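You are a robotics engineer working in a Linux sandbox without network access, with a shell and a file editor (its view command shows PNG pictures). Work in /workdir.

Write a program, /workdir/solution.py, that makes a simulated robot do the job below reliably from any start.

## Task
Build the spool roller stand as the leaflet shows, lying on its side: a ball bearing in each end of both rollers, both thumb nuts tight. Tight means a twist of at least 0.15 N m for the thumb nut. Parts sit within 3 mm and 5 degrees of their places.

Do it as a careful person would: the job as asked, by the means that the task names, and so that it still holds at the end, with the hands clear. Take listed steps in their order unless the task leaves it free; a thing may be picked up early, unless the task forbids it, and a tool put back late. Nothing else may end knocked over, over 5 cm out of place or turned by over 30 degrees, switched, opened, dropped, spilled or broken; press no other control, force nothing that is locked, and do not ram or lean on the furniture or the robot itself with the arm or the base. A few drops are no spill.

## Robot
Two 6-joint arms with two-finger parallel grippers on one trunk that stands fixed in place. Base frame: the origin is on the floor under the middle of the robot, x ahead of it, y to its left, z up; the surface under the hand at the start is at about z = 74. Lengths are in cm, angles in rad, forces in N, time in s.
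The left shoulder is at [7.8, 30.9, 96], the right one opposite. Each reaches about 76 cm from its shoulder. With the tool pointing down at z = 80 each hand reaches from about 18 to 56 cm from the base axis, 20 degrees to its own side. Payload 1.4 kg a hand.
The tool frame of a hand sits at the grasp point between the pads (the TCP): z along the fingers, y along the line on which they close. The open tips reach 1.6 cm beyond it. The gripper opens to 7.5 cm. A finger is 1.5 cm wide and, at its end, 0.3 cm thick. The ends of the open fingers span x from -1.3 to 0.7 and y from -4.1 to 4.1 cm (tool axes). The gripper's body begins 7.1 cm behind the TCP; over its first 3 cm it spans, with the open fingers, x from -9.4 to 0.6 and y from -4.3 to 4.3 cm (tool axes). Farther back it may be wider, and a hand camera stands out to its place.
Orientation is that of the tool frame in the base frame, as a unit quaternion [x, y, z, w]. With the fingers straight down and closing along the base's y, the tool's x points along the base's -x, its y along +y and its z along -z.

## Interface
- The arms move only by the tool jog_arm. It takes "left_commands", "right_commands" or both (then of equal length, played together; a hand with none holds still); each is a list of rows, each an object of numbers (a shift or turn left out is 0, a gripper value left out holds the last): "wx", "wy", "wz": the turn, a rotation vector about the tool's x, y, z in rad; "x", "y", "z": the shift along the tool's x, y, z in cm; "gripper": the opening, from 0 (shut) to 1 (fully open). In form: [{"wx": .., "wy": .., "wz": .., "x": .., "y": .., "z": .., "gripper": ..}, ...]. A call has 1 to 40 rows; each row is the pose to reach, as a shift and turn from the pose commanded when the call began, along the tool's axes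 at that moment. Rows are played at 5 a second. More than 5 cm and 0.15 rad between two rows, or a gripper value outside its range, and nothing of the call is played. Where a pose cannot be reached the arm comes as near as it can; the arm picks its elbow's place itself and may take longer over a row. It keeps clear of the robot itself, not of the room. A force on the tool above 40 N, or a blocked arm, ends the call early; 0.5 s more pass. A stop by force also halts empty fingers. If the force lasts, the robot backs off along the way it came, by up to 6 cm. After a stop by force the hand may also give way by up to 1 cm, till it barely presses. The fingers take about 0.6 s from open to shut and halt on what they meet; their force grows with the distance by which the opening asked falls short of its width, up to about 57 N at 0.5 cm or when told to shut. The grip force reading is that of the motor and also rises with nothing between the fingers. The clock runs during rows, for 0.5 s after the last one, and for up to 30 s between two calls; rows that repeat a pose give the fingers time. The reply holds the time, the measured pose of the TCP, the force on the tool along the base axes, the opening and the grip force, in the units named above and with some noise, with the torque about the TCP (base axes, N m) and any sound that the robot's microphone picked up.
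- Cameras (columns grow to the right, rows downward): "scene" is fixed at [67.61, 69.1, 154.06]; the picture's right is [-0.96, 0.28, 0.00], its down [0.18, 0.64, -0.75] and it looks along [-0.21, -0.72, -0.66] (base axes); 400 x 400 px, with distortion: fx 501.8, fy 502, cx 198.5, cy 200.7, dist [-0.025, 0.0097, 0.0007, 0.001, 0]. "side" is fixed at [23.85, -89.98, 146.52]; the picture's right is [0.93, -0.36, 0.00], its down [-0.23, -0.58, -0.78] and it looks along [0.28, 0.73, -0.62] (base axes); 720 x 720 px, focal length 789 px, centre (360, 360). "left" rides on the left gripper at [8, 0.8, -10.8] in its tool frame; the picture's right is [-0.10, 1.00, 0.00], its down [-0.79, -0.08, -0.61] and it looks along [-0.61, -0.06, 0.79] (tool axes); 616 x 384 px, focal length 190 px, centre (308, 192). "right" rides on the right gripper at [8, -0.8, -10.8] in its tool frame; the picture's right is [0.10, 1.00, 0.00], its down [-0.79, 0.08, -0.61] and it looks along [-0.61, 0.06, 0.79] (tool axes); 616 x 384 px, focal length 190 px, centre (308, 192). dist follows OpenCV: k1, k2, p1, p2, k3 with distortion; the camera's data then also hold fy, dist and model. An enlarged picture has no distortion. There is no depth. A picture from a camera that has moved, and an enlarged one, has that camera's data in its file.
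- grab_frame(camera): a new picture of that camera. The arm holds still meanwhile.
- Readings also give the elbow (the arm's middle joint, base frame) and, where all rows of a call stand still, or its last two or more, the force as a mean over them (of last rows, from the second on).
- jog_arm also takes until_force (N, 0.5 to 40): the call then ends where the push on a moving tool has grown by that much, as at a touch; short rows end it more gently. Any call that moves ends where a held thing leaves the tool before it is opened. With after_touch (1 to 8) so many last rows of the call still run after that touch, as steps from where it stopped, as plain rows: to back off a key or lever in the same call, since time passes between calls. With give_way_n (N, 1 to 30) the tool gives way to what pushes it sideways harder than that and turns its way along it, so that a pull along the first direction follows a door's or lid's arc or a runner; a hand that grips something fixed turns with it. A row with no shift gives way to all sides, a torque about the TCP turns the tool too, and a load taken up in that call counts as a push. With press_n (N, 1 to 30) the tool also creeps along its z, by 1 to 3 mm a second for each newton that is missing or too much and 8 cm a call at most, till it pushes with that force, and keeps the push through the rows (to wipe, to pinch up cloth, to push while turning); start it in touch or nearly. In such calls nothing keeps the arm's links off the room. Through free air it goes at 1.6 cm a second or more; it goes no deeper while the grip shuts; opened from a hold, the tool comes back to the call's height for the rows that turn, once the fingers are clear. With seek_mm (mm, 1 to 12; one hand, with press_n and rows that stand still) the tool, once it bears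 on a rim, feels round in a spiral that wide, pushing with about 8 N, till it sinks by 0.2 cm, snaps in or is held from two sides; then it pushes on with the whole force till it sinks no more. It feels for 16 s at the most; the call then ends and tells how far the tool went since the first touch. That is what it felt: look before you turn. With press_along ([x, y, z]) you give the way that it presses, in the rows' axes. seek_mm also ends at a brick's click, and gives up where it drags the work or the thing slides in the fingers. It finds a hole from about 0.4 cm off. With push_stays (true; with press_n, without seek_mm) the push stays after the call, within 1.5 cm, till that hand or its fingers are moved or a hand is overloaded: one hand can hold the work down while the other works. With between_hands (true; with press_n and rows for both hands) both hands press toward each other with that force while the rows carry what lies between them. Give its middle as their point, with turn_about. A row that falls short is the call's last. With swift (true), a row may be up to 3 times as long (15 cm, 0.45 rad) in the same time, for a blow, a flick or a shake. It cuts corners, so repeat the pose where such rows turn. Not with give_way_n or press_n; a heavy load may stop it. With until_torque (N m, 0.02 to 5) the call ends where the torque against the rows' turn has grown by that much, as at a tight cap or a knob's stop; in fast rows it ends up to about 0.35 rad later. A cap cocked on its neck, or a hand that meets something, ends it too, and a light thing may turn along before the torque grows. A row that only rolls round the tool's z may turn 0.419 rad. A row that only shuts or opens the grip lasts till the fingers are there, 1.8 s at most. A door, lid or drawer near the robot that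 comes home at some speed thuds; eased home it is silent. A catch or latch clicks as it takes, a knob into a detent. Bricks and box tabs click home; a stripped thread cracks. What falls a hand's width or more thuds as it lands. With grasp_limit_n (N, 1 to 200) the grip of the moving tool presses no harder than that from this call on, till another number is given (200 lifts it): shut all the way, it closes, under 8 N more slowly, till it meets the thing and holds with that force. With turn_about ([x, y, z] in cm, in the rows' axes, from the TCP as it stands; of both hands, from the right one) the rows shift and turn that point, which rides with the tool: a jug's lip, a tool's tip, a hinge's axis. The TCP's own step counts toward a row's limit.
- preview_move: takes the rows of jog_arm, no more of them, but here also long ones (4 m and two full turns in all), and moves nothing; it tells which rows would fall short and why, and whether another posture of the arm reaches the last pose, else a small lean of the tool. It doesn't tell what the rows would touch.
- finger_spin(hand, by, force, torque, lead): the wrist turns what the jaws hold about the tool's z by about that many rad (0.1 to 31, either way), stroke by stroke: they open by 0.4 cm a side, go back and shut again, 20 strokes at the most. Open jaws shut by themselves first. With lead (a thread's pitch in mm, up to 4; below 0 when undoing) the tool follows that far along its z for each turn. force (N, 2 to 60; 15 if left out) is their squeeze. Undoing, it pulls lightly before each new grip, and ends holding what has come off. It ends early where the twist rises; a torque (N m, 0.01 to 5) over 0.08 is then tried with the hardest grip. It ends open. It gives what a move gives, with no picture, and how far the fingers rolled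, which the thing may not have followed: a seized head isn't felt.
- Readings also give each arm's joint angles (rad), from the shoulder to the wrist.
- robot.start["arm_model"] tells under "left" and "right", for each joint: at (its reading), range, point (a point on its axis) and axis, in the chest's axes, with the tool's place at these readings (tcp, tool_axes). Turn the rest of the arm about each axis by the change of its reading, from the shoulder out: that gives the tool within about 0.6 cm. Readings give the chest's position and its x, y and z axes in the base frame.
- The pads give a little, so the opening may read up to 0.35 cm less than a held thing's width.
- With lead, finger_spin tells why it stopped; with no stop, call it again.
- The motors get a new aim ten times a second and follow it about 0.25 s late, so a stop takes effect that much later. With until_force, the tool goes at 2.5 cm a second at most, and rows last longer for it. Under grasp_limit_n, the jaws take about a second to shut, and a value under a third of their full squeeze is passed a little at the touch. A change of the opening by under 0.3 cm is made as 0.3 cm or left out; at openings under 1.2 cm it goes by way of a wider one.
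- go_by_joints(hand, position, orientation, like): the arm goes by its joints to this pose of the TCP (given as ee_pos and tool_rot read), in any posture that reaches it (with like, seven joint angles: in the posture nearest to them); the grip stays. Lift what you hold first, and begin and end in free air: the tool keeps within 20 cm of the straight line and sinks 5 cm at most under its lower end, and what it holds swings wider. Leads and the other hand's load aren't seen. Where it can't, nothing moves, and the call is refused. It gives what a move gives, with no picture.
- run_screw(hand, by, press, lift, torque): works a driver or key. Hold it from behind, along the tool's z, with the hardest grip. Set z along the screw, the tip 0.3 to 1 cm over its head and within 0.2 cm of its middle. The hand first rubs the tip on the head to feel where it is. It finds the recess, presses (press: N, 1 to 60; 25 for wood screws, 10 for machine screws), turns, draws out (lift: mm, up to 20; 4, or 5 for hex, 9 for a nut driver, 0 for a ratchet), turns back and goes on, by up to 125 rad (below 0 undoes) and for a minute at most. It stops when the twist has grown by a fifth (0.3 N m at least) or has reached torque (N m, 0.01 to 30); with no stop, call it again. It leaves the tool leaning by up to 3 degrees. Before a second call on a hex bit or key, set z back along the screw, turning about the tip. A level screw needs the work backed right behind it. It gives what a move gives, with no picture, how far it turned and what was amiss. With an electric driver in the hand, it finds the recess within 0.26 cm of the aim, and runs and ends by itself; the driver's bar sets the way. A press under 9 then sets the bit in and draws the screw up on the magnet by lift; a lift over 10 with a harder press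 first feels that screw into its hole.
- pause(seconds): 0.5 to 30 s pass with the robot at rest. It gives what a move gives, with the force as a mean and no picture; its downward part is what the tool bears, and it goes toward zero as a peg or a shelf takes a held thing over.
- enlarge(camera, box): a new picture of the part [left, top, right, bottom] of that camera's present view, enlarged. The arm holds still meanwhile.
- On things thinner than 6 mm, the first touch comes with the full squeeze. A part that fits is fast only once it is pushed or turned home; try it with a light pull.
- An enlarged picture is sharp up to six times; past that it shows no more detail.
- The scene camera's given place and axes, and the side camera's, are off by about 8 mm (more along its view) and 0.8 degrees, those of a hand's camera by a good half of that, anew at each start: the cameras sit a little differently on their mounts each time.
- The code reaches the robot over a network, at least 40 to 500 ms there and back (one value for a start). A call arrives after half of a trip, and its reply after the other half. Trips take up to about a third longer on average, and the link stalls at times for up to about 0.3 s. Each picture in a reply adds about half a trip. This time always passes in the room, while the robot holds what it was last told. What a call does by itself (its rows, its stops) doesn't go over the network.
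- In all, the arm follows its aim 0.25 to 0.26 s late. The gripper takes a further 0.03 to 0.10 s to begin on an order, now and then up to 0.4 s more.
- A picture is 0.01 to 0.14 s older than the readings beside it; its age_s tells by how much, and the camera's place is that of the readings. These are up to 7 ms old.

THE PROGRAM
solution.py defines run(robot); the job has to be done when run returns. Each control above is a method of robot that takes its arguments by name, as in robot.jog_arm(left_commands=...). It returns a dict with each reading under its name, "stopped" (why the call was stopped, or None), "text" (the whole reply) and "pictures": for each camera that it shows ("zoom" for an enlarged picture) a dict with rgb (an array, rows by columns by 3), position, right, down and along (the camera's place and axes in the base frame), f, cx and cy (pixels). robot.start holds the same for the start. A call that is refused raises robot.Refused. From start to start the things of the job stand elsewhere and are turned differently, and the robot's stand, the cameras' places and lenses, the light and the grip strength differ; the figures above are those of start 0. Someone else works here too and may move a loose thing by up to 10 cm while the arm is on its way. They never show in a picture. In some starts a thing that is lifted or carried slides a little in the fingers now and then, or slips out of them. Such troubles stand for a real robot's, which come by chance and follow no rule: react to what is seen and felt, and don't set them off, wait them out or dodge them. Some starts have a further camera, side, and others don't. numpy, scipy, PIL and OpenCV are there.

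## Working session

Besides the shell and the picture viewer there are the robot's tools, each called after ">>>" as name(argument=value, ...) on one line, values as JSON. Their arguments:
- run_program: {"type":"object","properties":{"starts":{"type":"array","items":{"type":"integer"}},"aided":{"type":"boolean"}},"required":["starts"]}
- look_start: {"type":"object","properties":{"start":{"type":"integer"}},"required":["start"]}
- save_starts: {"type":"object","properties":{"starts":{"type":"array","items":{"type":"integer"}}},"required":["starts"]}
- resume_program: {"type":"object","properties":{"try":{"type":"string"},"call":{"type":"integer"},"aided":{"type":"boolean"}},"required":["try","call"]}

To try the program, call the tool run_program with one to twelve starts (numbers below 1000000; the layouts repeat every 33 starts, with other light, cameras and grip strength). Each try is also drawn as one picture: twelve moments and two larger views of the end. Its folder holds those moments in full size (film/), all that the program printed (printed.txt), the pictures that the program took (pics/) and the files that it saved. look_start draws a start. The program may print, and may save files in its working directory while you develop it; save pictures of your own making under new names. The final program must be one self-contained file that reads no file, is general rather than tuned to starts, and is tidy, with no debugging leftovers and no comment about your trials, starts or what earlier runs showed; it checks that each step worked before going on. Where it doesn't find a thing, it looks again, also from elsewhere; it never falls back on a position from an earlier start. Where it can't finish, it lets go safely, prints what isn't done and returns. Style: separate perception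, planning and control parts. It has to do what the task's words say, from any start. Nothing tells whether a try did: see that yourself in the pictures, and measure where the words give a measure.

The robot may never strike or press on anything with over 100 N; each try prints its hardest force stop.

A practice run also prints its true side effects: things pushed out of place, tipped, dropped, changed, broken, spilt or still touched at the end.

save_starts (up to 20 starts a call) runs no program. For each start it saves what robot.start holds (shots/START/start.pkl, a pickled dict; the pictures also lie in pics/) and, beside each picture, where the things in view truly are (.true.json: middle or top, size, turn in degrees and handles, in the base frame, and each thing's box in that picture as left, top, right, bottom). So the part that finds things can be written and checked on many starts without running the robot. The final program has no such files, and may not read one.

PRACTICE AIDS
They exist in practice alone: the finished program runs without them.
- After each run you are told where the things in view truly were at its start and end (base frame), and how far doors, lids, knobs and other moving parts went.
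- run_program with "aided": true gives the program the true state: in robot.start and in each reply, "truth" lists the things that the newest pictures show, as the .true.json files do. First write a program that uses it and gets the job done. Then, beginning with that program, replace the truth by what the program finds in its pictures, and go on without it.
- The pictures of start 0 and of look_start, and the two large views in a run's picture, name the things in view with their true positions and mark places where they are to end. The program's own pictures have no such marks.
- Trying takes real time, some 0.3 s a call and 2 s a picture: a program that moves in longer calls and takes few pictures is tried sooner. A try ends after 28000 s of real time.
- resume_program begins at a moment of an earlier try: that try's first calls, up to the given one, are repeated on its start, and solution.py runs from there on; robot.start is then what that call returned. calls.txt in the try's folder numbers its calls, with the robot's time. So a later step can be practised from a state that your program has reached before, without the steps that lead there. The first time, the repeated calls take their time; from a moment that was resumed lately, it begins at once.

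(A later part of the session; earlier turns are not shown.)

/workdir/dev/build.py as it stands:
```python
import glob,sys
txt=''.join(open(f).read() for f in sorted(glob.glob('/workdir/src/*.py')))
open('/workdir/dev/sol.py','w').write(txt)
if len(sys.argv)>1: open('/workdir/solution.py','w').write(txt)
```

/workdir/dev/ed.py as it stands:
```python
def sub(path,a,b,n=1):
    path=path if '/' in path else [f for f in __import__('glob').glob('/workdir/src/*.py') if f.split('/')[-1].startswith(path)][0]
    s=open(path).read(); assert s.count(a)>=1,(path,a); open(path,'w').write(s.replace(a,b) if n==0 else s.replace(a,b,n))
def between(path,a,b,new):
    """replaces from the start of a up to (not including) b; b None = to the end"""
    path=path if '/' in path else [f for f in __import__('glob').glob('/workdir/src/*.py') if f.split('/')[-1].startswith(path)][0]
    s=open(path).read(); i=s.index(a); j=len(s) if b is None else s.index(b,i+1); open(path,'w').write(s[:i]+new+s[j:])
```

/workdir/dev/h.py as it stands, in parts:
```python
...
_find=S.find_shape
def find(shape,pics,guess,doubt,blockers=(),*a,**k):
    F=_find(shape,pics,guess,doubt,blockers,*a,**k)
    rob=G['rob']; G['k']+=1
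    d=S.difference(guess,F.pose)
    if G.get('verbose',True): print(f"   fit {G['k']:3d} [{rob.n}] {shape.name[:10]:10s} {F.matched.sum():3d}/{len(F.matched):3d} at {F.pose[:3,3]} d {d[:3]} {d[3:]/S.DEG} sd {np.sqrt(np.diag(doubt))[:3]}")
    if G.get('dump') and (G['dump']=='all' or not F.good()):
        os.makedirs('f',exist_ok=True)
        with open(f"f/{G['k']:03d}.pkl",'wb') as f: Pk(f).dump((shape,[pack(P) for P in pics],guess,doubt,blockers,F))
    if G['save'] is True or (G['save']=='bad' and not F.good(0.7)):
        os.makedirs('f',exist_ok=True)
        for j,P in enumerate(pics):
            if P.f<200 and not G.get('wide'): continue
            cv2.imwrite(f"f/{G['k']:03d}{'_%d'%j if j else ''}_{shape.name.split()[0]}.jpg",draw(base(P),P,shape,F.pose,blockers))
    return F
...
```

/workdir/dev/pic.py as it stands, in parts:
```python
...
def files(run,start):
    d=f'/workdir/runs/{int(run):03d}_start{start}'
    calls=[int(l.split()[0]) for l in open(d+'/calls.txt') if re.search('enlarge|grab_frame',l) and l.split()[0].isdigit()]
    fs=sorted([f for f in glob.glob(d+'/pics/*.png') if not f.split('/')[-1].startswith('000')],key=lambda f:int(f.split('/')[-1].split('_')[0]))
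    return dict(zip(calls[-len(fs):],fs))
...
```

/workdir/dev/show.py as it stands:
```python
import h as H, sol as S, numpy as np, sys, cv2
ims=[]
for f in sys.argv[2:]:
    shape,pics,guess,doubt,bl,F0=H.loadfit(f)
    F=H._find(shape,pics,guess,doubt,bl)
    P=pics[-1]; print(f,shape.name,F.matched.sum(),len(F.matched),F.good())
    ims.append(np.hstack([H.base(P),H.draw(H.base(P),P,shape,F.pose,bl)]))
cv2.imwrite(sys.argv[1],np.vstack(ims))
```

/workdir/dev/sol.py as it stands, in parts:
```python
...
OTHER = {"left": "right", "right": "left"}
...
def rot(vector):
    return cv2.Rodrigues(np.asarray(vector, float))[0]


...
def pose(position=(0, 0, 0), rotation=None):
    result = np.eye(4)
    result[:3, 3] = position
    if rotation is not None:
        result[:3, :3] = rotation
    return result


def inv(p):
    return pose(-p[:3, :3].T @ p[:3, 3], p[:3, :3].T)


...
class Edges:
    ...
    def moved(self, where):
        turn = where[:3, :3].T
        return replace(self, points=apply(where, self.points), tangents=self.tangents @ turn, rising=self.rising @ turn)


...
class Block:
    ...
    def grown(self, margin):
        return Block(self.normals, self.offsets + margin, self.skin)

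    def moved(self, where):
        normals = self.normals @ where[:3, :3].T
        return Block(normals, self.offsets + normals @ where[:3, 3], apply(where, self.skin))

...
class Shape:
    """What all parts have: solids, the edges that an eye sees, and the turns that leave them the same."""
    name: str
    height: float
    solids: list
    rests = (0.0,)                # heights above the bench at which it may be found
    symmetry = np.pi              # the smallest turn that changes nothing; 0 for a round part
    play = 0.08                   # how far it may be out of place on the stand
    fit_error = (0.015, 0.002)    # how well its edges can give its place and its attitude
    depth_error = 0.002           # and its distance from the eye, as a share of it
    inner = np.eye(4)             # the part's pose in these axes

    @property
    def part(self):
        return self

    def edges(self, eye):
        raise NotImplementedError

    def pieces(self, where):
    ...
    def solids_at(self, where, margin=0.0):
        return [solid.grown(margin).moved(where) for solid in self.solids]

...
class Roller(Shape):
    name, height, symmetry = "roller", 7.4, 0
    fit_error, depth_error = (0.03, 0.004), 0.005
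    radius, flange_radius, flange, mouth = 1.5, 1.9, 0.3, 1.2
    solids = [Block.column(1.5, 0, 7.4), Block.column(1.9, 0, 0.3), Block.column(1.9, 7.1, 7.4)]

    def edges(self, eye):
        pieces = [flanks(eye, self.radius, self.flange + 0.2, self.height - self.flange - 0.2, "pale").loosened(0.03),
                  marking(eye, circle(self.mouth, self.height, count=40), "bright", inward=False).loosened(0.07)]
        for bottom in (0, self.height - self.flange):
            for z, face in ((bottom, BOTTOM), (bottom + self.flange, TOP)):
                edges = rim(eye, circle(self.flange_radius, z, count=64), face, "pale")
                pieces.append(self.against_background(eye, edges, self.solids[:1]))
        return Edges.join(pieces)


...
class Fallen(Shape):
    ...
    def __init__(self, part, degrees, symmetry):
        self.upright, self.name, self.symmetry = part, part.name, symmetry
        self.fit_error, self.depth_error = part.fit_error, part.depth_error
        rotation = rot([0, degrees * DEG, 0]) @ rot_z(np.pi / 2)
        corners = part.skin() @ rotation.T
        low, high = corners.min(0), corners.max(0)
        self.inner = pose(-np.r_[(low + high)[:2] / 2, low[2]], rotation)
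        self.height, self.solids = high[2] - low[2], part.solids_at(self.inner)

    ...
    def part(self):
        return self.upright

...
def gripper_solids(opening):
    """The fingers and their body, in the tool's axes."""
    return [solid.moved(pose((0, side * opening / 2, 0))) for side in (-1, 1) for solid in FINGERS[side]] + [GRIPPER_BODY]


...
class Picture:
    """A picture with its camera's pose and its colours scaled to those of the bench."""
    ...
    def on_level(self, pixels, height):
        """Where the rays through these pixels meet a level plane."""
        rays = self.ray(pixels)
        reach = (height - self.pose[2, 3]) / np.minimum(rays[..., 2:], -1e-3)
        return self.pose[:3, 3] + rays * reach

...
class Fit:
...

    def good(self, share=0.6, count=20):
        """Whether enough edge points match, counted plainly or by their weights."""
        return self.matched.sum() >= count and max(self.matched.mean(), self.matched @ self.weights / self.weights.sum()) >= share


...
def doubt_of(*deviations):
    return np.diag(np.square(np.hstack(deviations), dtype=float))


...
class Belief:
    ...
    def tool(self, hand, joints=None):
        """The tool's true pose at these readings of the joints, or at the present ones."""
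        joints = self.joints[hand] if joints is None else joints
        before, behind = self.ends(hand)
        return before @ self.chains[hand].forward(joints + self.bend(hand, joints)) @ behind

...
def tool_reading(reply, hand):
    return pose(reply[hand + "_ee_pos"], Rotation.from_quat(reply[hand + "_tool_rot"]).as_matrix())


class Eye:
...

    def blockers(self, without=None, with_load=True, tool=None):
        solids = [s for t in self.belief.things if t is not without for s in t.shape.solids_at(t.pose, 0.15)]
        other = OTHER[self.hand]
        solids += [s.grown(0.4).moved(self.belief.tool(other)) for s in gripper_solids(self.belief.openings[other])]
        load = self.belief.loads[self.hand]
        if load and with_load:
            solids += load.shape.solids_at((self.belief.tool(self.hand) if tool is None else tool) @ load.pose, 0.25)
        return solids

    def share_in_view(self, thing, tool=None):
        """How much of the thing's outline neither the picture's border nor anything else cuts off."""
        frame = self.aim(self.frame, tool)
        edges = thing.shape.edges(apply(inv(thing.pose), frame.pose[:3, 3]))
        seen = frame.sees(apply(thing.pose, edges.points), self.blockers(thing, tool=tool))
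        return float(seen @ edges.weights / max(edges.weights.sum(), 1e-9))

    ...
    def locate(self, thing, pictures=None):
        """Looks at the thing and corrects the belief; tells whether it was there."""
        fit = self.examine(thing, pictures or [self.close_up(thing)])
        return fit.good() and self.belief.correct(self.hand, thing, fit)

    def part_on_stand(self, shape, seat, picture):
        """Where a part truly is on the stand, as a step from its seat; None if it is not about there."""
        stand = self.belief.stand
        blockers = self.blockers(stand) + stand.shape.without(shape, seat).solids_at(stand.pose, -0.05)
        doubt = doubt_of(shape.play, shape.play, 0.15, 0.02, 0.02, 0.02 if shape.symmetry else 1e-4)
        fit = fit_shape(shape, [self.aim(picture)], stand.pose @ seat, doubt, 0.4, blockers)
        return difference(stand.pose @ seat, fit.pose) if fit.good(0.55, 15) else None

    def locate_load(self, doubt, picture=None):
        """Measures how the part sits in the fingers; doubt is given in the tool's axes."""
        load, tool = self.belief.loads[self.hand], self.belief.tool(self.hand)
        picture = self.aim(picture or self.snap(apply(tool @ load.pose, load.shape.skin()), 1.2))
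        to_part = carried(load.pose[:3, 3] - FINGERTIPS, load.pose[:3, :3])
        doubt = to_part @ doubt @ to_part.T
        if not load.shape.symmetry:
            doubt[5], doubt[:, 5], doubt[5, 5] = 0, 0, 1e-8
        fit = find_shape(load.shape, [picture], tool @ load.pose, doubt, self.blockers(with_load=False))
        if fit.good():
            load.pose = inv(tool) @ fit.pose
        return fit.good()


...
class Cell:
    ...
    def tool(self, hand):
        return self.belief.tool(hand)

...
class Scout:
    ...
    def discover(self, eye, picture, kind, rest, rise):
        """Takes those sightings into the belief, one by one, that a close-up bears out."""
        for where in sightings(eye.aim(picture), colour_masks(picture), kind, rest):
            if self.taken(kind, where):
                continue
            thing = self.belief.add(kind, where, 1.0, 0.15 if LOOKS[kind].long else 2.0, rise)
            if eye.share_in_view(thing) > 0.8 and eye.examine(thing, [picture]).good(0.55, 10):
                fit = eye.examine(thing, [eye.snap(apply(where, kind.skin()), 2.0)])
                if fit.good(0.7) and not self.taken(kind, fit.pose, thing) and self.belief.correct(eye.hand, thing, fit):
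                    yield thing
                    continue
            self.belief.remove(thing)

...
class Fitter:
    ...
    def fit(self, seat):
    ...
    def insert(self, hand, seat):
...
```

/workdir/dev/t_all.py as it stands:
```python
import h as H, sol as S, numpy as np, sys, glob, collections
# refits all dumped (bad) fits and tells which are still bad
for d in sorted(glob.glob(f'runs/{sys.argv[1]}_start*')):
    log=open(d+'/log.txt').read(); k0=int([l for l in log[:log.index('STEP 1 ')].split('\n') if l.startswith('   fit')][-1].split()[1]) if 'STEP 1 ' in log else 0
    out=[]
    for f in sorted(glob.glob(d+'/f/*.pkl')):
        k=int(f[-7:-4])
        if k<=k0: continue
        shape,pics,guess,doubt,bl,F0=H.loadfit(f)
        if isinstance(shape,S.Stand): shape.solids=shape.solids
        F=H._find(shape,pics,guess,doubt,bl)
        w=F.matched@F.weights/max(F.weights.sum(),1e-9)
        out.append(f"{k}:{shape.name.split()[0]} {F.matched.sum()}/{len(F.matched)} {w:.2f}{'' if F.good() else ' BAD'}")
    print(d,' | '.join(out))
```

View /workdir/view/a.png

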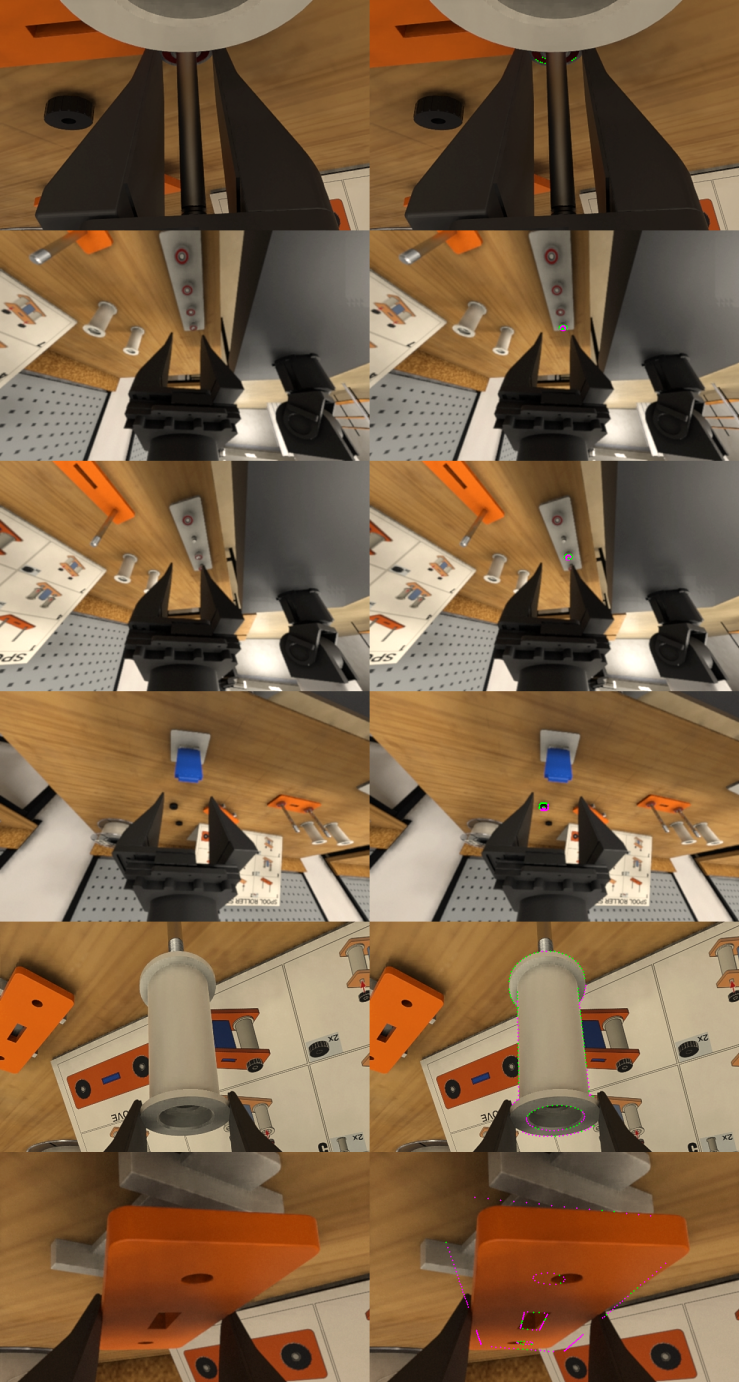

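```bash
cd /workdir; cat > /tmp/e3.py <<'E'
import sys; sys.path.insert(0,'/workdir/dev')
from ed import sub, between
sub('b_s','''    depth_error = 0.002           # and its distance from the eye, as a share of it
''','''    depth_error = 0.002           # and its distance from the eye, as a share of it
    evidence = 0.6                # the share of its edges that has to show where it is expected
''')
sub('b_s','''    fit_error, depth_error = (0.03, 0.004), 0.005
''','''    fit_error, depth_error, evidence = (0.03, 0.004), 0.005, 0.48
''')
sub('b_s','''self.fit_error, self.depth_error = part.fit_error, part.depth_error''','''self.fit_error, self.depth_error, self.evidence = part.fit_error, part.depth_error, part.evidence''')
sub('c_','def good(self, share=0.6, count=20):','def good(self, share, count=20):')
sub('e_','return fit.good() and self.belief','return fit.good(thing.shape.evidence) and self.belief')
sub('e_','''        if fit.good():
            load.pose = inv(tool) @ fit.pose
        return fit.good()''','''        if not fit.good(load.shape.evidence):
            return False
        load.pose = inv(tool) @ fit.pose
        return True''')
sub('e_','fit.good(0.55, 15) else None','fit.good(shape.evidence - 0.05, 15) else None')
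sub('i_','.good(0.55, 10)','.good(kind.evidence - 0.05, 10)')
sub('i_','if fit.good(0.7) and not self.taken','if fit.good(kind.evidence + 0.1) and not self.taken')
between('e_','    def blockers(','    def share_in_view(','''    def blockers(self, without=None, with_load=True, tool=None):
        """The solids that may hide a thing: the other things, the other hand, and what the hands hold."""
        other = OTHER[self.hand]
        tools = {self.hand: self.belief.tool(self.hand) if tool is None else tool, other: self.belief.tool(other)}
        solids = [s for t in self.belief.things if t is not without for s in t.shape.solids_at(t.pose, 0.15)]
        solids += [s.grown(0.4).moved(tools[other]) for s in gripper_solids(self.belief.openings[other])]
        for hand, load in self.belief.loads.items():
            if load and (with_load or hand == other):
                solids += load.shape.solids_at(tools[hand] @ load.pose, 0.25)
        return solids

''')
sub('/workdir/dev/h.py','not F.good())','not F.good(shape.evidence))')
sub('/workdir/dev/show.py','F.good()','F.good(shape.evidence)')
sub('/workdir/dev/t_all.py','F.good()','F.good(shape.evidence)')
E
python3 /tmp/e3.py && python3 dev/build.py; grep -n "good()" src/*.py dev/*.py | grep -v sol.py; python3 -m pyflakes dev/sol.py 2>&1 | head; cat solution.py; df -h . | tail -1
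```

```text
python3.13: No module named pyflakes
import sys; sys.path.insert(0,'/workdir/dev')
import h as H
def run(robot):
    H.G.update(save='bad',dump='bad')
    H.drive(robot)
/dev/vda        252G   11G   71G  14% /
```

>>> run_program(starts=[31,24,23,21,14], aided=true)

```text
start 31: the program ran to its end; ended at 1215 s after 459 calls; force stops 0; side effects: none; picture: runs/031_start31/film.png
truly, at the start (base frame, cm): axle plate middle [56.6, 8.5, 79.0], turned 10.0 degrees; ball bearing middle [42.0, 41.6, 75.9], turned -89.0 degrees; flanged roller middle [56.0, 20.6, 77.7], turned 178.0 degrees; ball bearing middle [42.2, 31.2, 75.9], turned -89.0 degrees; ball bearing middle [42.1, 36.4, 75.9], turned -89.0 degrees; flanged roller middle [49.9, 46.2, 77.7], turned 44.0 degrees; ball bearing middle [42.3, 26.0, 75.9], turned -89.0 degrees; cross brace middle [41.9, -28.3, 79.0], turned -126.0 degrees; side plate middle [64.8, -13.5, 75.6], turned -62.0 degrees; thumb nut middle [58.1, -34.2, 74.7], turned 172.0 degrees; thumb nut middle [49.4, -9.8, 74.7], turned -69.0 degrees; peg board middle [42.1, 33.8, 75.1], turned -89.0 degrees; brace holder middle [41.9, -28.3, 74.6], turned -126.0 degrees
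truly, at the end (base frame, cm): axle plate middle [40.8, -1.2, 79.0], turned -93.0 degrees; ball bearing middle [40.5, -6.4, 75.3], turned -145.0 degrees; flanged roller middle [40.5, -6.4, 78.7], turned 135.0 degrees; ball bearing middle [41.1, 4.0, 82.1], turned -151.0 degrees; ball bearing middle [41.1, 4.0, 75.3], turned -141.0 degrees; flanged roller middle [41.2, 4.0, 78.7], turned -34.0 degrees; ball bearing middle [40.5, -6.3, 82.1], turned -134.0 degrees; cross brace middle [40.8, -1.2, 78.6], turned -94.0 degrees; side plate middle [40.8, -1.2, 82.9], turned 87.0 degrees; thumb nut middle [40.5, -6.4, 84.0], turned -63.0 degrees; thumb nut middle [41.1, 4.0, 84.0], turned 42.0 degrees; peg board middle [42.6, 33.9, 75.1], turned -90.0 degrees; brace holder middle [41.9, -28.4, 74.6], turned -126.0 degrees
se from this posture; short by 0.0 cm and 0.07 rad)
== checkpoint end call 459 t=1214.8 cpu=92
DONE

start 24: the program ran to its end; ended at 1320 s after 474 calls; force stops 0; side effects: none; picture: runs/031_start24/film.png
truly, at the start (base frame, cm): axle plate middle [36.0, 8.6, 79.0], turned 142.0 degrees; ball bearing middle [32.4, 48.5, 75.9], turned -106.0 degrees; flanged roller middle [29.7, 22.2, 77.7], turned 162.0 degrees; ball bearing middle [29.5, 38.5, 75.9], turned -106.0 degrees; ball bearing middle [30.9, 43.5, 75.9], turned -106.0 degrees; flanged roller middle [44.1, 34.1, 77.7], turned -29.0 degrees; ball bearing middle [28.0, 33.5, 75.9], turned -106.0 degrees; cross brace middle [36.0, -23.9, 79.0], turned -67.0 degrees; side plate middle [46.5, -7.6, 75.6], turned -101.0 degrees; thumb nut middle [53.2, -23.0, 74.7], turned 77.0 degrees; thumb nut middle [30.1, -15.1, 74.7], turned 71.0 degrees; peg board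 middle [30.2, 41.0, 75.1], turned -106.0 degrees; brace holder middle [36.0, -23.9, 74.6], turned -67.0 degrees; plate rest middle [46.5, -7.6, 74.6], turned -101.0 degrees
truly, at the end (base frame, cm): axle plate middle [37.6, 0.7, 79.0], turned 80.0 degrees; ball bearing middle [38.5, 5.8, 75.3], turned 124.0 degrees; flanged roller middle [38.5, 5.8, 78.7], turned 113.0 degrees; ball bearing middle [36.7, -4.4, 82.1], turned -138.0 degrees; ball bearing middle [36.7, -4.4, 75.3], turned 172.0 degrees; flanged roller middle [36.7, -4.4, 78.7], turned -93.0 degrees; ball bearing middle [38.5, 5.8, 82.1], turned -130.0 degrees; cross brace middle [37.6, 0.7, 78.6], turned -100.0 degrees; side plate middle [37.6, 0.7, 82.9], turned -101.0 degrees; thumb nut middle [38.5, 5.8, 84.0], turned 105.0 degrees; thumb nut middle [36.7, -4.4, 84.0], turned 160.0 degrees; peg board middle [30.7, 41.3, 75.1], turned -106.0 degrees; brace holder middle [36.1, -23.9, 74.6], turned -67.0 degrees
counted 9.30 ([83.3, 84.7], 104.0) [37.81  0.2 ] 79
== checkpoint end call 474 t=1320.0 cpu=85
DONE

start 23: the program ran to its end; ended at 1216 s after 471 calls; force stops 0; side effects: none; picture: runs/031_start23/film.png
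truly, at the start (base frame, cm): axle plate middle [30.0, -18.0, 79.0], turned 58.0 degrees; ball bearing middle [25.1, 26.8, 75.9], turned -96.0 degrees; flanged roller middle [44.0, 17.5, 77.7], turned -126.0 degrees; ball bearing middle [24.1, 16.5, 75.9], turned -96.0 degrees; ball bearing middle [24.6, 21.6, 75.9], turned -96.0 degrees; flanged roller middle [42.1, 26.6, 77.7], turned -59.0 degrees; ball bearing middle [23.6, 11.3, 75.9], turned -96.0 degrees; cross brace middle [27.6, -35.1, 79.0], turned -81.0 degrees; side plate middle [46.2, -18.0, 75.6], turned -119.0 degrees; thumb nut middle [46.2, -34.9, 74.7], turned 84.0 degrees; thumb nut middle [56.8, -30.9, 74.7], turned -44.0 degrees; peg board middle [24.3, 19.1, 75.1], turned -96.0 degrees; plate rest middle [46.2, -18.0, 74.6], turned -119.0 degrees; brace holder middle [27.6, -35.1, 74.6], turned -81.0 degrees; leaflet middle [65.6, -1.9, 87.3], turned -91.0 degrees
truly, at the end (base frame, cm): axle plate middle [39.2, 0.2, 79.0], turned 88.0 degrees; ball bearing middle [39.4, 5.4, 82.1], turned -121.0 degrees; flanged roller middle [39.1, -5.0, 78.7], turned -155.0 degrees; ball bearing middle [39.1, -5.0, 75.3], turned -168.0 degrees; ball bearing middle [39.0, -5.0, 82.1], turned -129.0 degrees; flanged roller middle [39.5, 5.4, 78.7], turned -120.0 degrees; ball bearing middle [39.4, 5.4, 75.3], turned -160.0 degrees; cross brace middle [39.2, 0.2, 78.6], turned -92.0 degrees; side plate middle [39.2, 0.3, 82.9], turned -93.0 degrees; thumb nut middle [39.0, -5.0, 84.0], turned -149.0 degrees; thumb nut middle [39.4, 5.4, 84.0], turned 69.0 degrees; brace holder middle [27.7, -35.2, 74.6], turned -81.0 degrees; peg board middle [24.7, 19.2, 75.1], turned -96.0 degrees; plate rest middle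 [46.2, -18.0, 74.6], turned -119.0 degrees
 counted 9.30 ([83.3, 84.7], 68.0) [38.99  0.03] 89
== checkpoint end call 471 t=1215.5 cpu=90
DONE

start 21: the program ran to its end; ended at 772 s after 341 calls; force stops 0; side effects: none; picture: runs/031_start21/film.png
truly, at the start (base frame, cm): axle plate middle [60.9, 16.1, 79.0], turned -33.0 degrees; ball bearing middle [47.9, 49.1, 75.9], turned -60.0 degrees; flanged roller middle [41.0, 11.2, 77.7], turned -141.0 degrees; ball bearing middle [53.2, 40.1, 75.9], turned -60.0 degrees; ball bearing middle [50.6, 44.6, 75.9], turned -60.0 degrees; flanged roller middle [37.9, 54.4, 77.7], turned 162.0 degrees; ball bearing middle [55.8, 35.7, 75.9], turned -60.0 degrees; cross brace middle [40.9, -11.1, 79.0], turned -86.0 degrees; side plate middle [67.0, -12.7, 75.6], turned -89.0 degrees; thumb nut middle [52.8, -3.6, 74.7], turned -65.0 degrees; thumb nut middle [52.0, -27.8, 74.7], turned -97.0 degrees; brace holder middle [40.9, -11.1, 74.6], turned -86.0 degrees; peg board middle [51.9, 42.4, 75.1], turned -60.0 degrees
truly, at the end (base frame, cm): axle plate middle [40.4, 3.7, 79.0], turned -85.0 degrees; ball bearing middle [40.0, 8.9, 82.1], turned -99.0 degrees; flanged roller middle [40.8, -1.4, 78.7], turned -137.0 degrees; ball bearing middle [40.9, -1.4, 75.3], turned -73.0 degrees; ball bearing middle [40.0, 8.9, 75.3], turned -109.0 degrees; flanged roller middle [40.0, 8.9, 78.7], turned 81.0 degrees; ball bearing middle [40.9, -1.4, 82.1], turned -55.0 degrees; cross brace middle [40.4, 3.7, 78.6], turned -85.0 degrees; side plate middle [68.2, -11.8, 75.6], turned -98.0 degrees; thumb nut middle [52.8, -3.6, 74.7], turned -65.0 degrees; thumb nut middle [52.0, -27.8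, 74.7], turned -97.0 degrees; brace holder middle [41.0, -11.0, 74.6], turned -86.0 degrees; plate rest middle [67.9, -12.5, 74.6], turned -84.0 degrees; peg board middle [52.1, 42.4, 75.1], turned -60.0 degrees
  raise Trouble(f"no hand can take the {shape.name}")
sol.Trouble: no hand can take the side plate

start 14: the program ran to its end; ended at 1208 s after 463 calls; force stops 0; side effects: none; picture: runs/031_start14/film.png
truly, at the start (base frame, cm): axle plate middle [26.1, -18.6, 79.0], turned -95.0 degrees; ball bearing middle [32.3, 33.1, 75.9], turned -92.0 degrees; flanged roller middle [34.2, -1.8, 77.7], turned -86.0 degrees; ball bearing middle [31.8, 22.7, 75.9], turned -92.0 degrees; ball bearing middle [32.0, 27.9, 75.9], turned -92.0 degrees; flanged roller middle [39.3, 35.8, 77.7], turned -154.0 degrees; ball bearing middle [31.6, 17.6, 75.9], turned -92.0 degrees; cross brace middle [33.6, -32.6, 79.0], turned -58.0 degrees; side plate middle [48.0, -22.8, 75.6], turned -91.0 degrees; thumb nut middle [38.6, -12.1, 74.7], turned 8.0 degrees; thumb nut middle [40.6, -6.3, 74.7], turned -106.0 degrees; peg board middle [31.9, 25.3, 75.1], turned -92.0 degrees; brace holder middle [33.6, -32.6, 74.6], turned -58.0 degrees; plate rest middle [48.0, -22.8, 74.6], turned -91.0 degrees; leaflet middle [68.8, -10.4, 87.3], turned -108.0 degrees
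truly, at the end (base frame, cm): axle plate middle [43.9, 7.9, 79.0], turned -78.0 degrees; ball bearing middle [42.8, 13.0, 82.1], turned -137.0 degrees; flanged roller middle [42.8, 13.0, 78.7], turned -83.0 degrees; ball bearing middle [42.8, 13.0, 75.3], turned -109.0 degrees; ball bearing middle [45.0, 2.9, 82.1], turned -81.0 degrees; flanged roller middle [45.0, 2.9, 78.7], turned 154.0 degrees; ball bearing middle [45.0, 2.8, 75.3], turned -112.0 degrees; cross brace middle [43.9, 8.0, 78.6], turned -77.0 degrees; side plate middle [43.9, 8.0, 82.9], turned -78.0 degrees; thumb nut middle [45.0, 2.8, 84.0], turned 95.0 degrees; thumb nut middle [42.8, 13.0, 84.0], turned -70.0 degrees; brace holder middle [33.7, -32.6, 74.6], turned -58.0 degrees; peg board middle [32.5, 25.6, 75.1], turned -92.0 degrees; plate rest middle [48.0, -22.8, 74.6], turned -91.0 degrees
ounted 9.30 ([83.3, 84.7], -70.0) [44.65  7.31] 103
== checkpoint end call 463 t=1208.1 cpu=91
DONE
```

```bash
cd /workdir; for s in 31 24 23 14; do echo "== $s"; grep -E "TROUBLE|RECOVER|search|forget|found|STOPPED|LAG|REAIM|reach" runs/031_start$s/log.txt | cut -c1-200 | head -20; grep -E "stroke" runs/031_start$s/log.txt | grep -vE " 1[0-9][0-9] tilt" | cut -c1-120; done; W=200 dev/lg 31 21 9 | head -60
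```

```text
== 31
   LAG [254] right True {'aloft': np.True_} [ -0.  30. -46.  51.  10.   5.] [  2.  15. -22.  22.  11.   9.]
   [452] jog_arm: right hand out of reach, approached as far as the arm can: row 1 (row 1: the arm can't take that pose from this posture; short by 0.0 cm and 0.07 rad)
   stroke [363] left 70 tilt 30 twist 0.11 (0.05) w2.69 counted 9.30 ([83.3, 84.7], 83.0) [39.91 -0.17] -91
   stroke [366] left 35 tilt 30 twist 0.32 (0.28) w2.66 counted 9.30 ([83.3, 84.7], 50.0) [39.93 -0.23] -91
   stroke [369] left 35 tilt 30 twist 0.75 (0.79) w2.62 counted 9.30 ([83.3, 84.7], 42.0) [39.96 -0.24] -91
   stroke [444] right 70 tilt 30 twist 0.09 (0.17) w2.66 counted 9.30 ([83.3, 84.7], -42.0) [40.37 -0.41] -92
   stroke [448] right 35 tilt 30 twist 0.62 (0.65) w2.69 counted 9.30 ([83.3, 84.7], -63.0) [40.41 -0.51] -92
   stroke [451] right 35 tilt 30 twist 0.65 (0.63) w2.69 counted 9.30 ([83.3, 84.7], -64.0) [40.38 -0.56] -93
== 24
   LAG [47] left True {'aloft': np.True_} [ -1.  14. -20.  37.   9.  10.] [ 1.  6. -6. 12.  9.  7.]
   stroke [357] right 70 tilt 30 twist 0.03 (0.08) w2.64 counted 9.30 ([83.3, 84.7], -170.0) [37.23  0.18] 82
   stroke [360] right 35 tilt 30 twist 0.23 (0.26) w2.64 counted 9.30 ([83.3, 84.7], 163.0) [37.22  0.19] 82
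   stroke [363] right 35 tilt 30 twist 0.34 (0.32) w2.61 counted 9.30 ([83.3, 84.7], 161.0) [37.21  0.2 ] 82
   stroke [459] left 70 tilt 30 twist 0.06 (0.06) w2.67 counted 9.30 ([83.3, 84.7], 146.0) [37.82  0.23] 80
   stroke [462] left 35 tilt 30 twist 0.27 (0.27) w2.67 counted 9.30 ([83.3, 84.7], 113.0) [37.76  0.22] 80
   stroke [465] left 35 tilt 30 twist 0.66 (0.72) w2.61 counted 9.30 ([83.3, 84.7], 104.0) [37.81  0.2 ] 79
== 23
   LAG [388] left True {'aloft': np.False_} [  2.  27. -23.  14.   6.   7.] [  0.  14. -17.   6.   6.   9.]
   stroke [352] right 70 tilt 30 twist 0.07 (0.04) w2.69 counted 9.30 ([83.3, 84.7], -122.0) [38.15 -0.18] 91
   stroke [355] right 35 tilt 30 twist 0.59 (0.63) w2.69 counted 9.30 ([83.3, 84.7], -147.0) [38.16 -0.19] 91
   stroke [358] right 35 tilt 30 twist 0.64 (0.65) w2.69 counted 9.30 ([83.3, 84.7], -148.0) [38.12 -0.18] 90
   stroke [456] left 70 tilt 30 twist 0.14 (0.11) w2.69 counted 9.30 ([83.3, 84.7], 109.0) [39.04  0.02] 89
   stroke [459] left 35 tilt 30 twist 0.34 (0.30) w2.65 counted 9.30 ([83.3, 84.7], 76.0) [38.99  0.02] 89
   stroke [462] left 35 tilt 30 twist 0.5 (0.50) w2.62 counted 9.30 ([83.3, 84.7], 68.0) [38.99  0.03] 89
== 14
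   stroke [354] right 50 tilt 30 twist 0.03 (0.17) w2.69 counted 9.30 ([83.3, 84.7], 118.0) [43.91  7.01] 105
   stroke [357] right 35 tilt 30 twist 0.25 (0.39) w2.67 counted 9.30 ([83.3, 84.7], 97.0) [43.93  7.01] 105
   stroke [360] right 35 tilt 30 twist 0.26 (0.29) w2.67 counted 9.30 ([83.3, 84.7], 96.0) [43.92  7.02] 104
   stroke [444] left 70 tilt 30 twist 0.09 (0.07) w2.67 counted 9.30 ([83.3, 84.7], -21.0) [44.65  7.29] 103
   stroke [447] left 35 tilt 30 twist 0.22 (0.20) w2.69 counted 9.30 ([83.3, 84.7], -55.0) [44.65  7.31] 103
   stroke [450] left 35 tilt 30 twist 0.36 (0.34) w2.60 counted 9.30 ([83.3, 84.7], -70.0) [44.65  7.31] 103
   stroke [453] left 35 tilt 30 twist 0.42 (0.35) w2.60 counted 9.30 ([83.3, 84.7], -70.0) [44.65  7.31] 103
STEP 9 fitting a side plate
  pick [269] side plate right at [67.51 -10.14 75.18] tilt 40 course 65 cost 10.8
   NEW [271] pla filament spool [87.0, -45.0, 77.2] y130 t0
   LAG [273] right True {'aloft': np.False_} [-2. 31. -58. 29. 8. 7.] [-1. 13. -18. 2. 10. 8.]
   pick miss [2.2 2.9 -1.73 1.23 0.73 1.97] F[-4.3, -0.3, 1.7] w7.45
   NEW [278] side plate [68.2, -11.9, 75.6] y-98 t0
  TROUBLE [278] Trouble the fingers missed the side plate < shut pick fetch fit attempt
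  RECOVER [278] False
  stand at [286] [45.04 1.75 74.01] 76
  TROUBLE [286] Trouble no hand can take the side plate < relay fetch fit attempt drive run <module>
  RECOVER [286] False
  stand at [293] [45.03 1.75 74.01] 76
  pick [293] axle plate right at [45.03 1.75 74.01] tilt 10 course 31 cost 0.0
   pick miss [-0.99 -1.27 -3.64 0.37 -0.48 0.05] F[0.2, 0.0, 0.3] w3.36
   in hand [-1.41 2.13 -1.59 0.47 0.28 0.38] F[0.3, -0.7, -4.6] w0.66
  set down [(array([40., 5.]), 98)]
   NEW [309] axle plate [40.4, 3.7, 80.0] y-85 t0
   NEW [309] cross brace [40.4, 3.7, 79.6] y-85 t0
   NEW [310] flanged roller [40.8, -1.4, 78.7] y-136 t0
   NEW [310] ball bearing [40.9, -1.4, 75.3] y-73 t0
   NEW [310] ball bearing [40.0, 8.9, 75.3] y-109 t0
   NEW [310] flanged roller [39.9, 8.9, 78.7] y81 t0
  TROUBLE [313] Trouble no hand can take the side plate < relay fetch fit attempt drive run <module>
  RECOVER [313] True
  stand at [320] [39.96 5.11 74.] 97
  TROUBLE [320] Trouble no hand can take the side plate < relay fetch fit attempt drive run <module>
  RECOVER [320] False
  stand at [327] [39.96 5.12 74.] 97
  TROUBLE [327] Trouble no hand can take the side plate < relay fetch fit attempt drive run <module>
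  RECOVER [327] False
  stand at [334] [39.95 5.14 74.01] 97
  TROUBLE [334] Trouble no hand can take the side plate < relay fetch fit attempt drive run <module>
  RECOVER [334] True
  stand at [341] [39.97 5.12 74.01] 97
  TROUBLE [341] Trouble no hand can take the side plate < relay fetch fit attempt drive run <module>
         ^^^^^
                                                      ~~~~~~~~~~^
        seat.shape, lambda thing: self.planner.transfer(thing, seat.goal(stand), seat.rises))
        ^^^^^^^^^^^^^^^^^^^^^^^^^^^^^^^^^^^^^^^^^^^^^^^^^^^^^^^^^^^^^^^^^^^^^^^^^^^^^^^^^^^^^
sol.Trouble: no hand can take the side plate
```

```bash
cd /workdir; cat dev/pic.py; sed -n '268,283p' runs/031_start21/calls.txt | cut -c1-200; W=200 dev/lg 31 21 9 9 f | head -20; python3 dev/pic.py 31 21 2 1 273 274 277 281 282
```

```text
"""pic.py RUN START cols scale CALL... -> view/a.png (pictures taken at or just before these calls)"""
import sys,glob,re,cv2,numpy as np
def files(run,start):
    d=f'/workdir/runs/{int(run):03d}_start{start}'
    calls=[int(l.split()[0]) for l in open(d+'/calls.txt') if re.search('enlarge|grab_frame',l) and l.split()[0].isdigit()]
    fs=sorted([f for f in glob.glob(d+'/pics/*.png') if not f.split('/')[-1].startswith('000')],key=lambda f:int(f.split('/')[-1].split('_')[0]))
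    return dict(zip(calls[-len(fs):],fs))
if __name__=='__main__':
    m=files(*sys.argv[1:3]); cols=int(sys.argv[3]); sc=float(sys.argv[4]); ims=[]
    for c in sys.argv[5:]:
        k=max(k for k in m if k<=int(c)); im=cv2.imread(m[k]); h,w=int(384*sc),int(616*sc)
        s=min(h/im.shape[0],w/im.shape[1]); im=cv2.resize(im,None,fx=s,fy=s,interpolation=cv2.INTER_AREA); o=np.zeros((h,w,3),np.uint8); o[:im.shape[0],:im.shape[1]]=im[:h,:w]
        cv2.putText(o,str(k),(3,14),0,.5,(0,255,255)); ims.append(o)
    while len(ims)%cols: ims.append(ims[0]*0)
    cv2.imwrite('/workdir/view/a.png',np.vstack([np.hstack(ims[i:i+cols]) for i in range(0,len(ims),cols)]))
268 515.3 s enlarge
269 515.5 s enlarge
270 524.1 s jog_arm
271 532.0 s jog_arm
272 532.2 s grab_frame
273 536.7 s jog_arm
274 536.8 s enlarge
275 539.4 s jog_arm
276 541.1 s jog_arm
277 541.3 s enlarge
278 543.5 s jog_arm
279 543.7 s grab_frame
280 544.9 s jog_arm
281 547.1 s jog_arm
282 550.5 s jog_arm
283 558.4 s jog_arm
STEP 9 fitting a side plate
  pick [269] side plate right at [67.51 -10.14 75.18] tilt 40 course 65 cost 10.8
   NEW [271] pla filament spool [87.0, -45.0, 77.2] y130 t0
   fit 191 [272] side plate 214/216 at [67.37 -10.43 75.36] d [-0.28 0.17 0.18] [-0.2 0.18 0.24] sd [0.34 0.28 0.36]
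   LAG [273] right True {'aloft': np.False_} [-2. 31. -58. 29. 8. 7.] [-1. 13. -18. 2. 10. 8.]
   fit 192 [274] side plate 179/180 at [67.4 -10.06 75.12] d [0.06 0.08 -0.06] [-0.14 -0.17 0.32] sd [0.28 0.25 0.19]
   fit 193 [277] side plate 172/174 at [67.63 -9.99 75.16] d [0.1 -0.2 -0.02] [-0.08 -0.02 1.7] sd [0.2 0.13 0.17]
   pick miss [2.2 2.9 -1.73 1.23 0.73 1.97] F[-4.3, -0.3, 1.7] w7.45
   NEW [278] side plate [68.2, -11.9, 75.6] y-98 t0
  TROUBLE [278] Trouble the fingers missed the side plate < shut pick fetch fit attempt
  RECOVER [278] False
   fit 194 [286] axle plate 748/790 at [45.11 1.79 74.14] d [-0.01 -0.09 0.13] [-0.15 -0.11 0.26] sd [0.42 0.41 0.19]
  stand at [286] [45.04 1.75 74.01] 76
  TROUBLE [286] Trouble no hand can take the side plate < relay fetch fit attempt drive run <module>
  RECOVER [286] False
   fit 195 [293] axle plate 741/789 at [45.15 1.75 74.13] d [0.03 -0.11 0.12] [-0.24 -0.07 -0.04] sd [0.4 0.39 0.18]
  stand at [293] [45.03 1.75 74.01] 76
  pick [293] axle plate right at [45.03 1.75 74.01] tilt 10 course 31 cost 0.0
   fit 196 [298] axle plate 470/496 at [45.1 1.77 73.98] d [0.04 -0.06 -0.03] [0.19 -0.28 0.41] sd [0.36 0.35 0.21]
   fit 197 [301] axle plate 393/436 at [45.11 1.76 73.85] d [0.07 0. -0.16] [0.27 -0.13 0.13] sd [0.17 0.17 0.14]
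```

View /workdir/view/a.png

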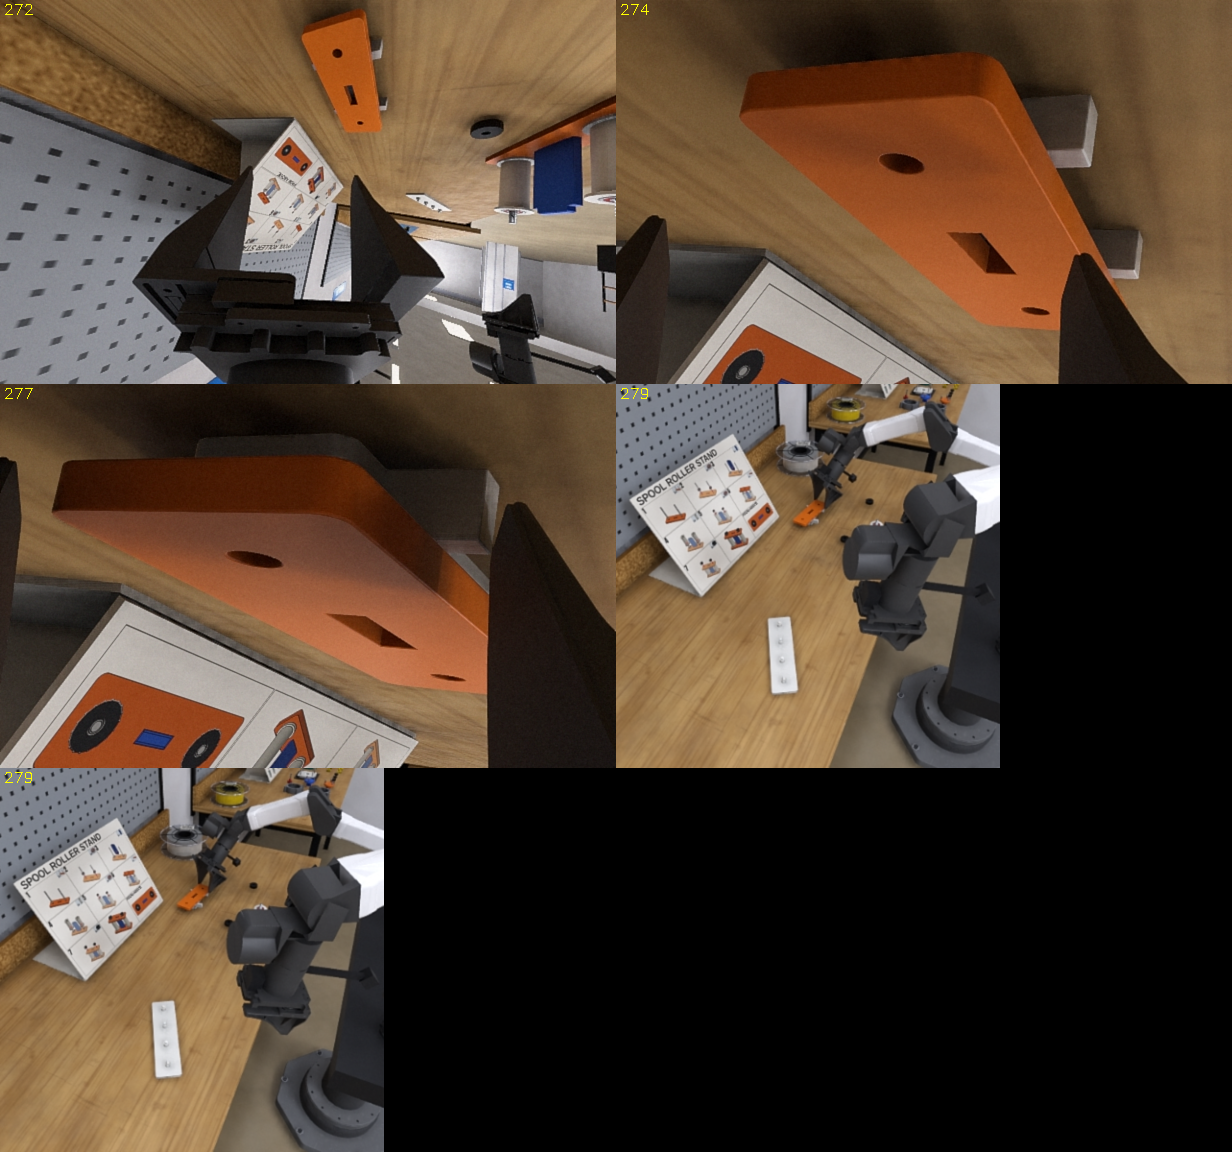

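```bash
cd /workdir; python3 - <<'E'
import json,glob
for f in sorted(glob.glob('shots/23/pics/*.true.json'))[:4]:
    d=json.load(open(f)); d=d if isinstance(d,list) else d.get('things',d)
    for t in d:
        if 'rest' in t['name'] or 'holder' in t['name'] or 'peg' in t['name']: print(t)
E
ls runs/031_start21/f | head -30; cat > /tmp/m.py <<'E'
import sys; sys.path.insert(0,'/workdir/dev')
import h as H, sol as S, numpy as np, cv2, json, pic
m=pic.files(31,21)
job,k=H.load('runs/031_start21/ck_09.pkl')
eye=job.cell.eyes['right']
for c in (272,274):
    f=m[c]; d=json.load(open(f[:-4]+'.json')); d['rgb']=cv2.imread(f)[...,::-1]
    P=S.Picture(d,eye.gains)
    reading=P.pose@S.inv(S.inv(S.tool_reading(job.cell.arms['right'].reply,'right'))@P.pose) # unused
    print(c,d.keys(),P.f)
E
python3 /tmp/m.py
```

```text
{'name': 'peg board', 'centre': [24.3, 19.1, 75.1], 'size': [20.8, 5.6, 2.2], 'yaw': -96.0, 'tilt': 0, 'foot_top_z': [74.0, 76.2], 'box': [302, 48, 437, 96]}
{'name': 'plate rest', 'centre': [46.2, -18.0, 74.6], 'size': [11.0, 6.4, 1.2], 'yaw': -119.0, 'tilt': 0, 'foot_top_z': [74.0, 75.2], 'box': [188, 189, 226, 208]}
{'name': 'brace holder', 'centre': [27.6, -35.1, 74.6], 'size': [7.0, 6.0, 1.2], 'yaw': -81.0, 'tilt': 0, 'foot_top_z': [74.0, 75.2], 'box': [48, 122, 104, 161]}
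{'name': 'peg board', 'centre': [24.3, 19.1, 75.1], 'size': [20.8, 5.6, 2.2], 'yaw': -96.0, 'tilt': 0, 'foot_top_z': [74.0, 76.2], 'box': [441, 44, 572, 108]}
{'name': 'plate rest', 'centre': [46.2, -18.0, 74.6], 'size': [11.0, 6.4, 1.2], 'yaw': -119.0, 'tilt': 0, 'foot_top_z': [74.0, 75.2], 'box': [261, 151, 306, 189]}
{'name': 'brace holder', 'centre': [27.6, -35.1, 74.6], 'size': [7.0, 6.0, 1.2], 'yaw': -81.0, 'tilt': 0, 'foot_top_z': [74.0, 75.2], 'box': [144, 40, 206, 88]}
{'name': 'peg board', 'centre': [24.3, 19.1, 75.1], 'size': [20.8, 5.6, 2.2], 'yaw': -96.0, 'tilt': 0, 'foot_top_z': [74.0, 76.2], 'box': [259, 274, 332, 371]}
{'name': 'plate rest', 'centre': [46.2, -18.0, 74.6], 'size': [11.0, 6.4, 1.2], 'yaw': -119.0, 'tilt': 0, 'foot_top_z': [74.0, 75.2], 'box': [112, 204, 151, 232]}
{'name': 'brace holder', 'centre': [27.6, -35.1, 74.6], 'size': [7.0, 6.0, 1.2], 'yaw': -81.0, 'tilt': 0, 'foot_top_z': [74.0, 75.2], 'box': [175, 161, 204, 178]}
{'name': 'peg board', 'centre': [24.3, 19.1, 75.1], 'size': [20.8, 5.6, 2.2], 'yaw': -96.0, 'tilt': 0, 'foot_top_z': [74.0, 76.2], 'box': [253, 310, 292, 386]}
{'name': 'plate rest', 'centre': [46.2, -18.0, 74.6], 'size': [11.0, 6.4, 1.2], 'yaw': -119.0, 'tilt': 0, 'foot_top_z': [74.0, 75.2], 'box': [472, 425, 524, 475]}
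{'name': 'brace holder', 'centre': [27.6, -35.1, 74.6], 'size': [7.0, 6.0, 1.2], 'yaw': -81.0, 'tilt': 0, 'foot_top_z': [74.0, 75.2], 'box': [393, 570, 474, 633]}
006_roller.jpg
007.pkl
008.pkl
011.pkl
012.pkl
013.pkl
013_roller.jpg
033.pkl
034.pkl
035.pkl
036.pkl
037.pkl
041.pkl
047.pkl
052.pkl
053.pkl
054.pkl
055.pkl
059.pkl
065.pkl
067.pkl
067_thumb.jpg
071.pkl
072.pkl
073.pkl
074.pkl
193_trouble.jpg
194_trouble.jpg
201_trouble.jpg
202_trouble.jpg
272 dict_keys(['position', 'right', 'down', 'along', 'f', 'cx', 'cy', 'age_s', 'rgb']) 190.2
274 dict_keys(['position', 'right', 'down', 'along', 'f', 'cx', 'cy', 'age_s', 'rgb']) 765.7
```

```bash
cd /workdir; cat > /tmp/m.py <<'E'
import sys; sys.path.insert(0,'/workdir/dev')
import h as H, sol as S, numpy as np, cv2, json, pic
m=pic.files(31,21)
job,k=H.load('runs/031_start21/ck_09.pkl')
eye=job.cell.eyes['right']
f=m[274]; d=json.load(open(f[:-4]+'.json')); d['rgb']=cv2.imread(f)[...,::-1]
P=S.Picture(d,eye.gains)
# PnP from plate corners/holes
K=np.array([[P.f,0,P.centre[0]],[0,P.f,P.centre[1]],[0,0,1]])
obj=np.array([[-5.2,0,.8],[5.2,0,.8],[-1.535,.435,.8],[-1.535,-.435,.8],[1.535,-.435,.8],[-7.5,2.1,.8],[-7.5,-2.1,.8]])
px=np.array([[901,163],[1035,311],[947,233],[982,234],[1016,274],[741,110],[985,97]],float)-[616,0]
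for sg in (1,-1):
    ok,r,t=cv2.solvePnP(obj*[1,sg,1],px,K,None,flags=cv2.SOLVEPNP_SQPNP)
    W=P.pose@S.pose(t.ravel(),S.rot(r.ravel()))
    F=H._find(S.SIDE_PLATE,[P],W,S.doubt_of([.5]*3,[.05]*3)); print(F.matched.mean(),F.pose[:3,2])
    if F.matched.mean()>.6:
        P2=S.Picture(d,eye.gains); P2.pose=S.inv(F.pose)@P.pose
        print(P2.on_level(np.array([[1088,147],[1091,166],[1139,259],[1139,278]],float)-[616,0],0.))
E
python3 /tmp/m.py
```

```text
0.9571428571428572 [-0.    0.03 -1.  ]
[[-5339.37 -1344.82 -2749.22]
 [-5407.7  -1320.01 -2624.99]
 [-5740.27  -946.37 -2007.22]
 [-5787.32  -938.14 -1871.34]]
0.9675925925925926 [-0.   -0.03  1.  ]
[[-4.07  3.32  0.  ]
 [-3.25  3.23  0.  ]
 [ 2.32  3.45 -0.  ]
 [ 3.94  3.24  0.  ]]
```

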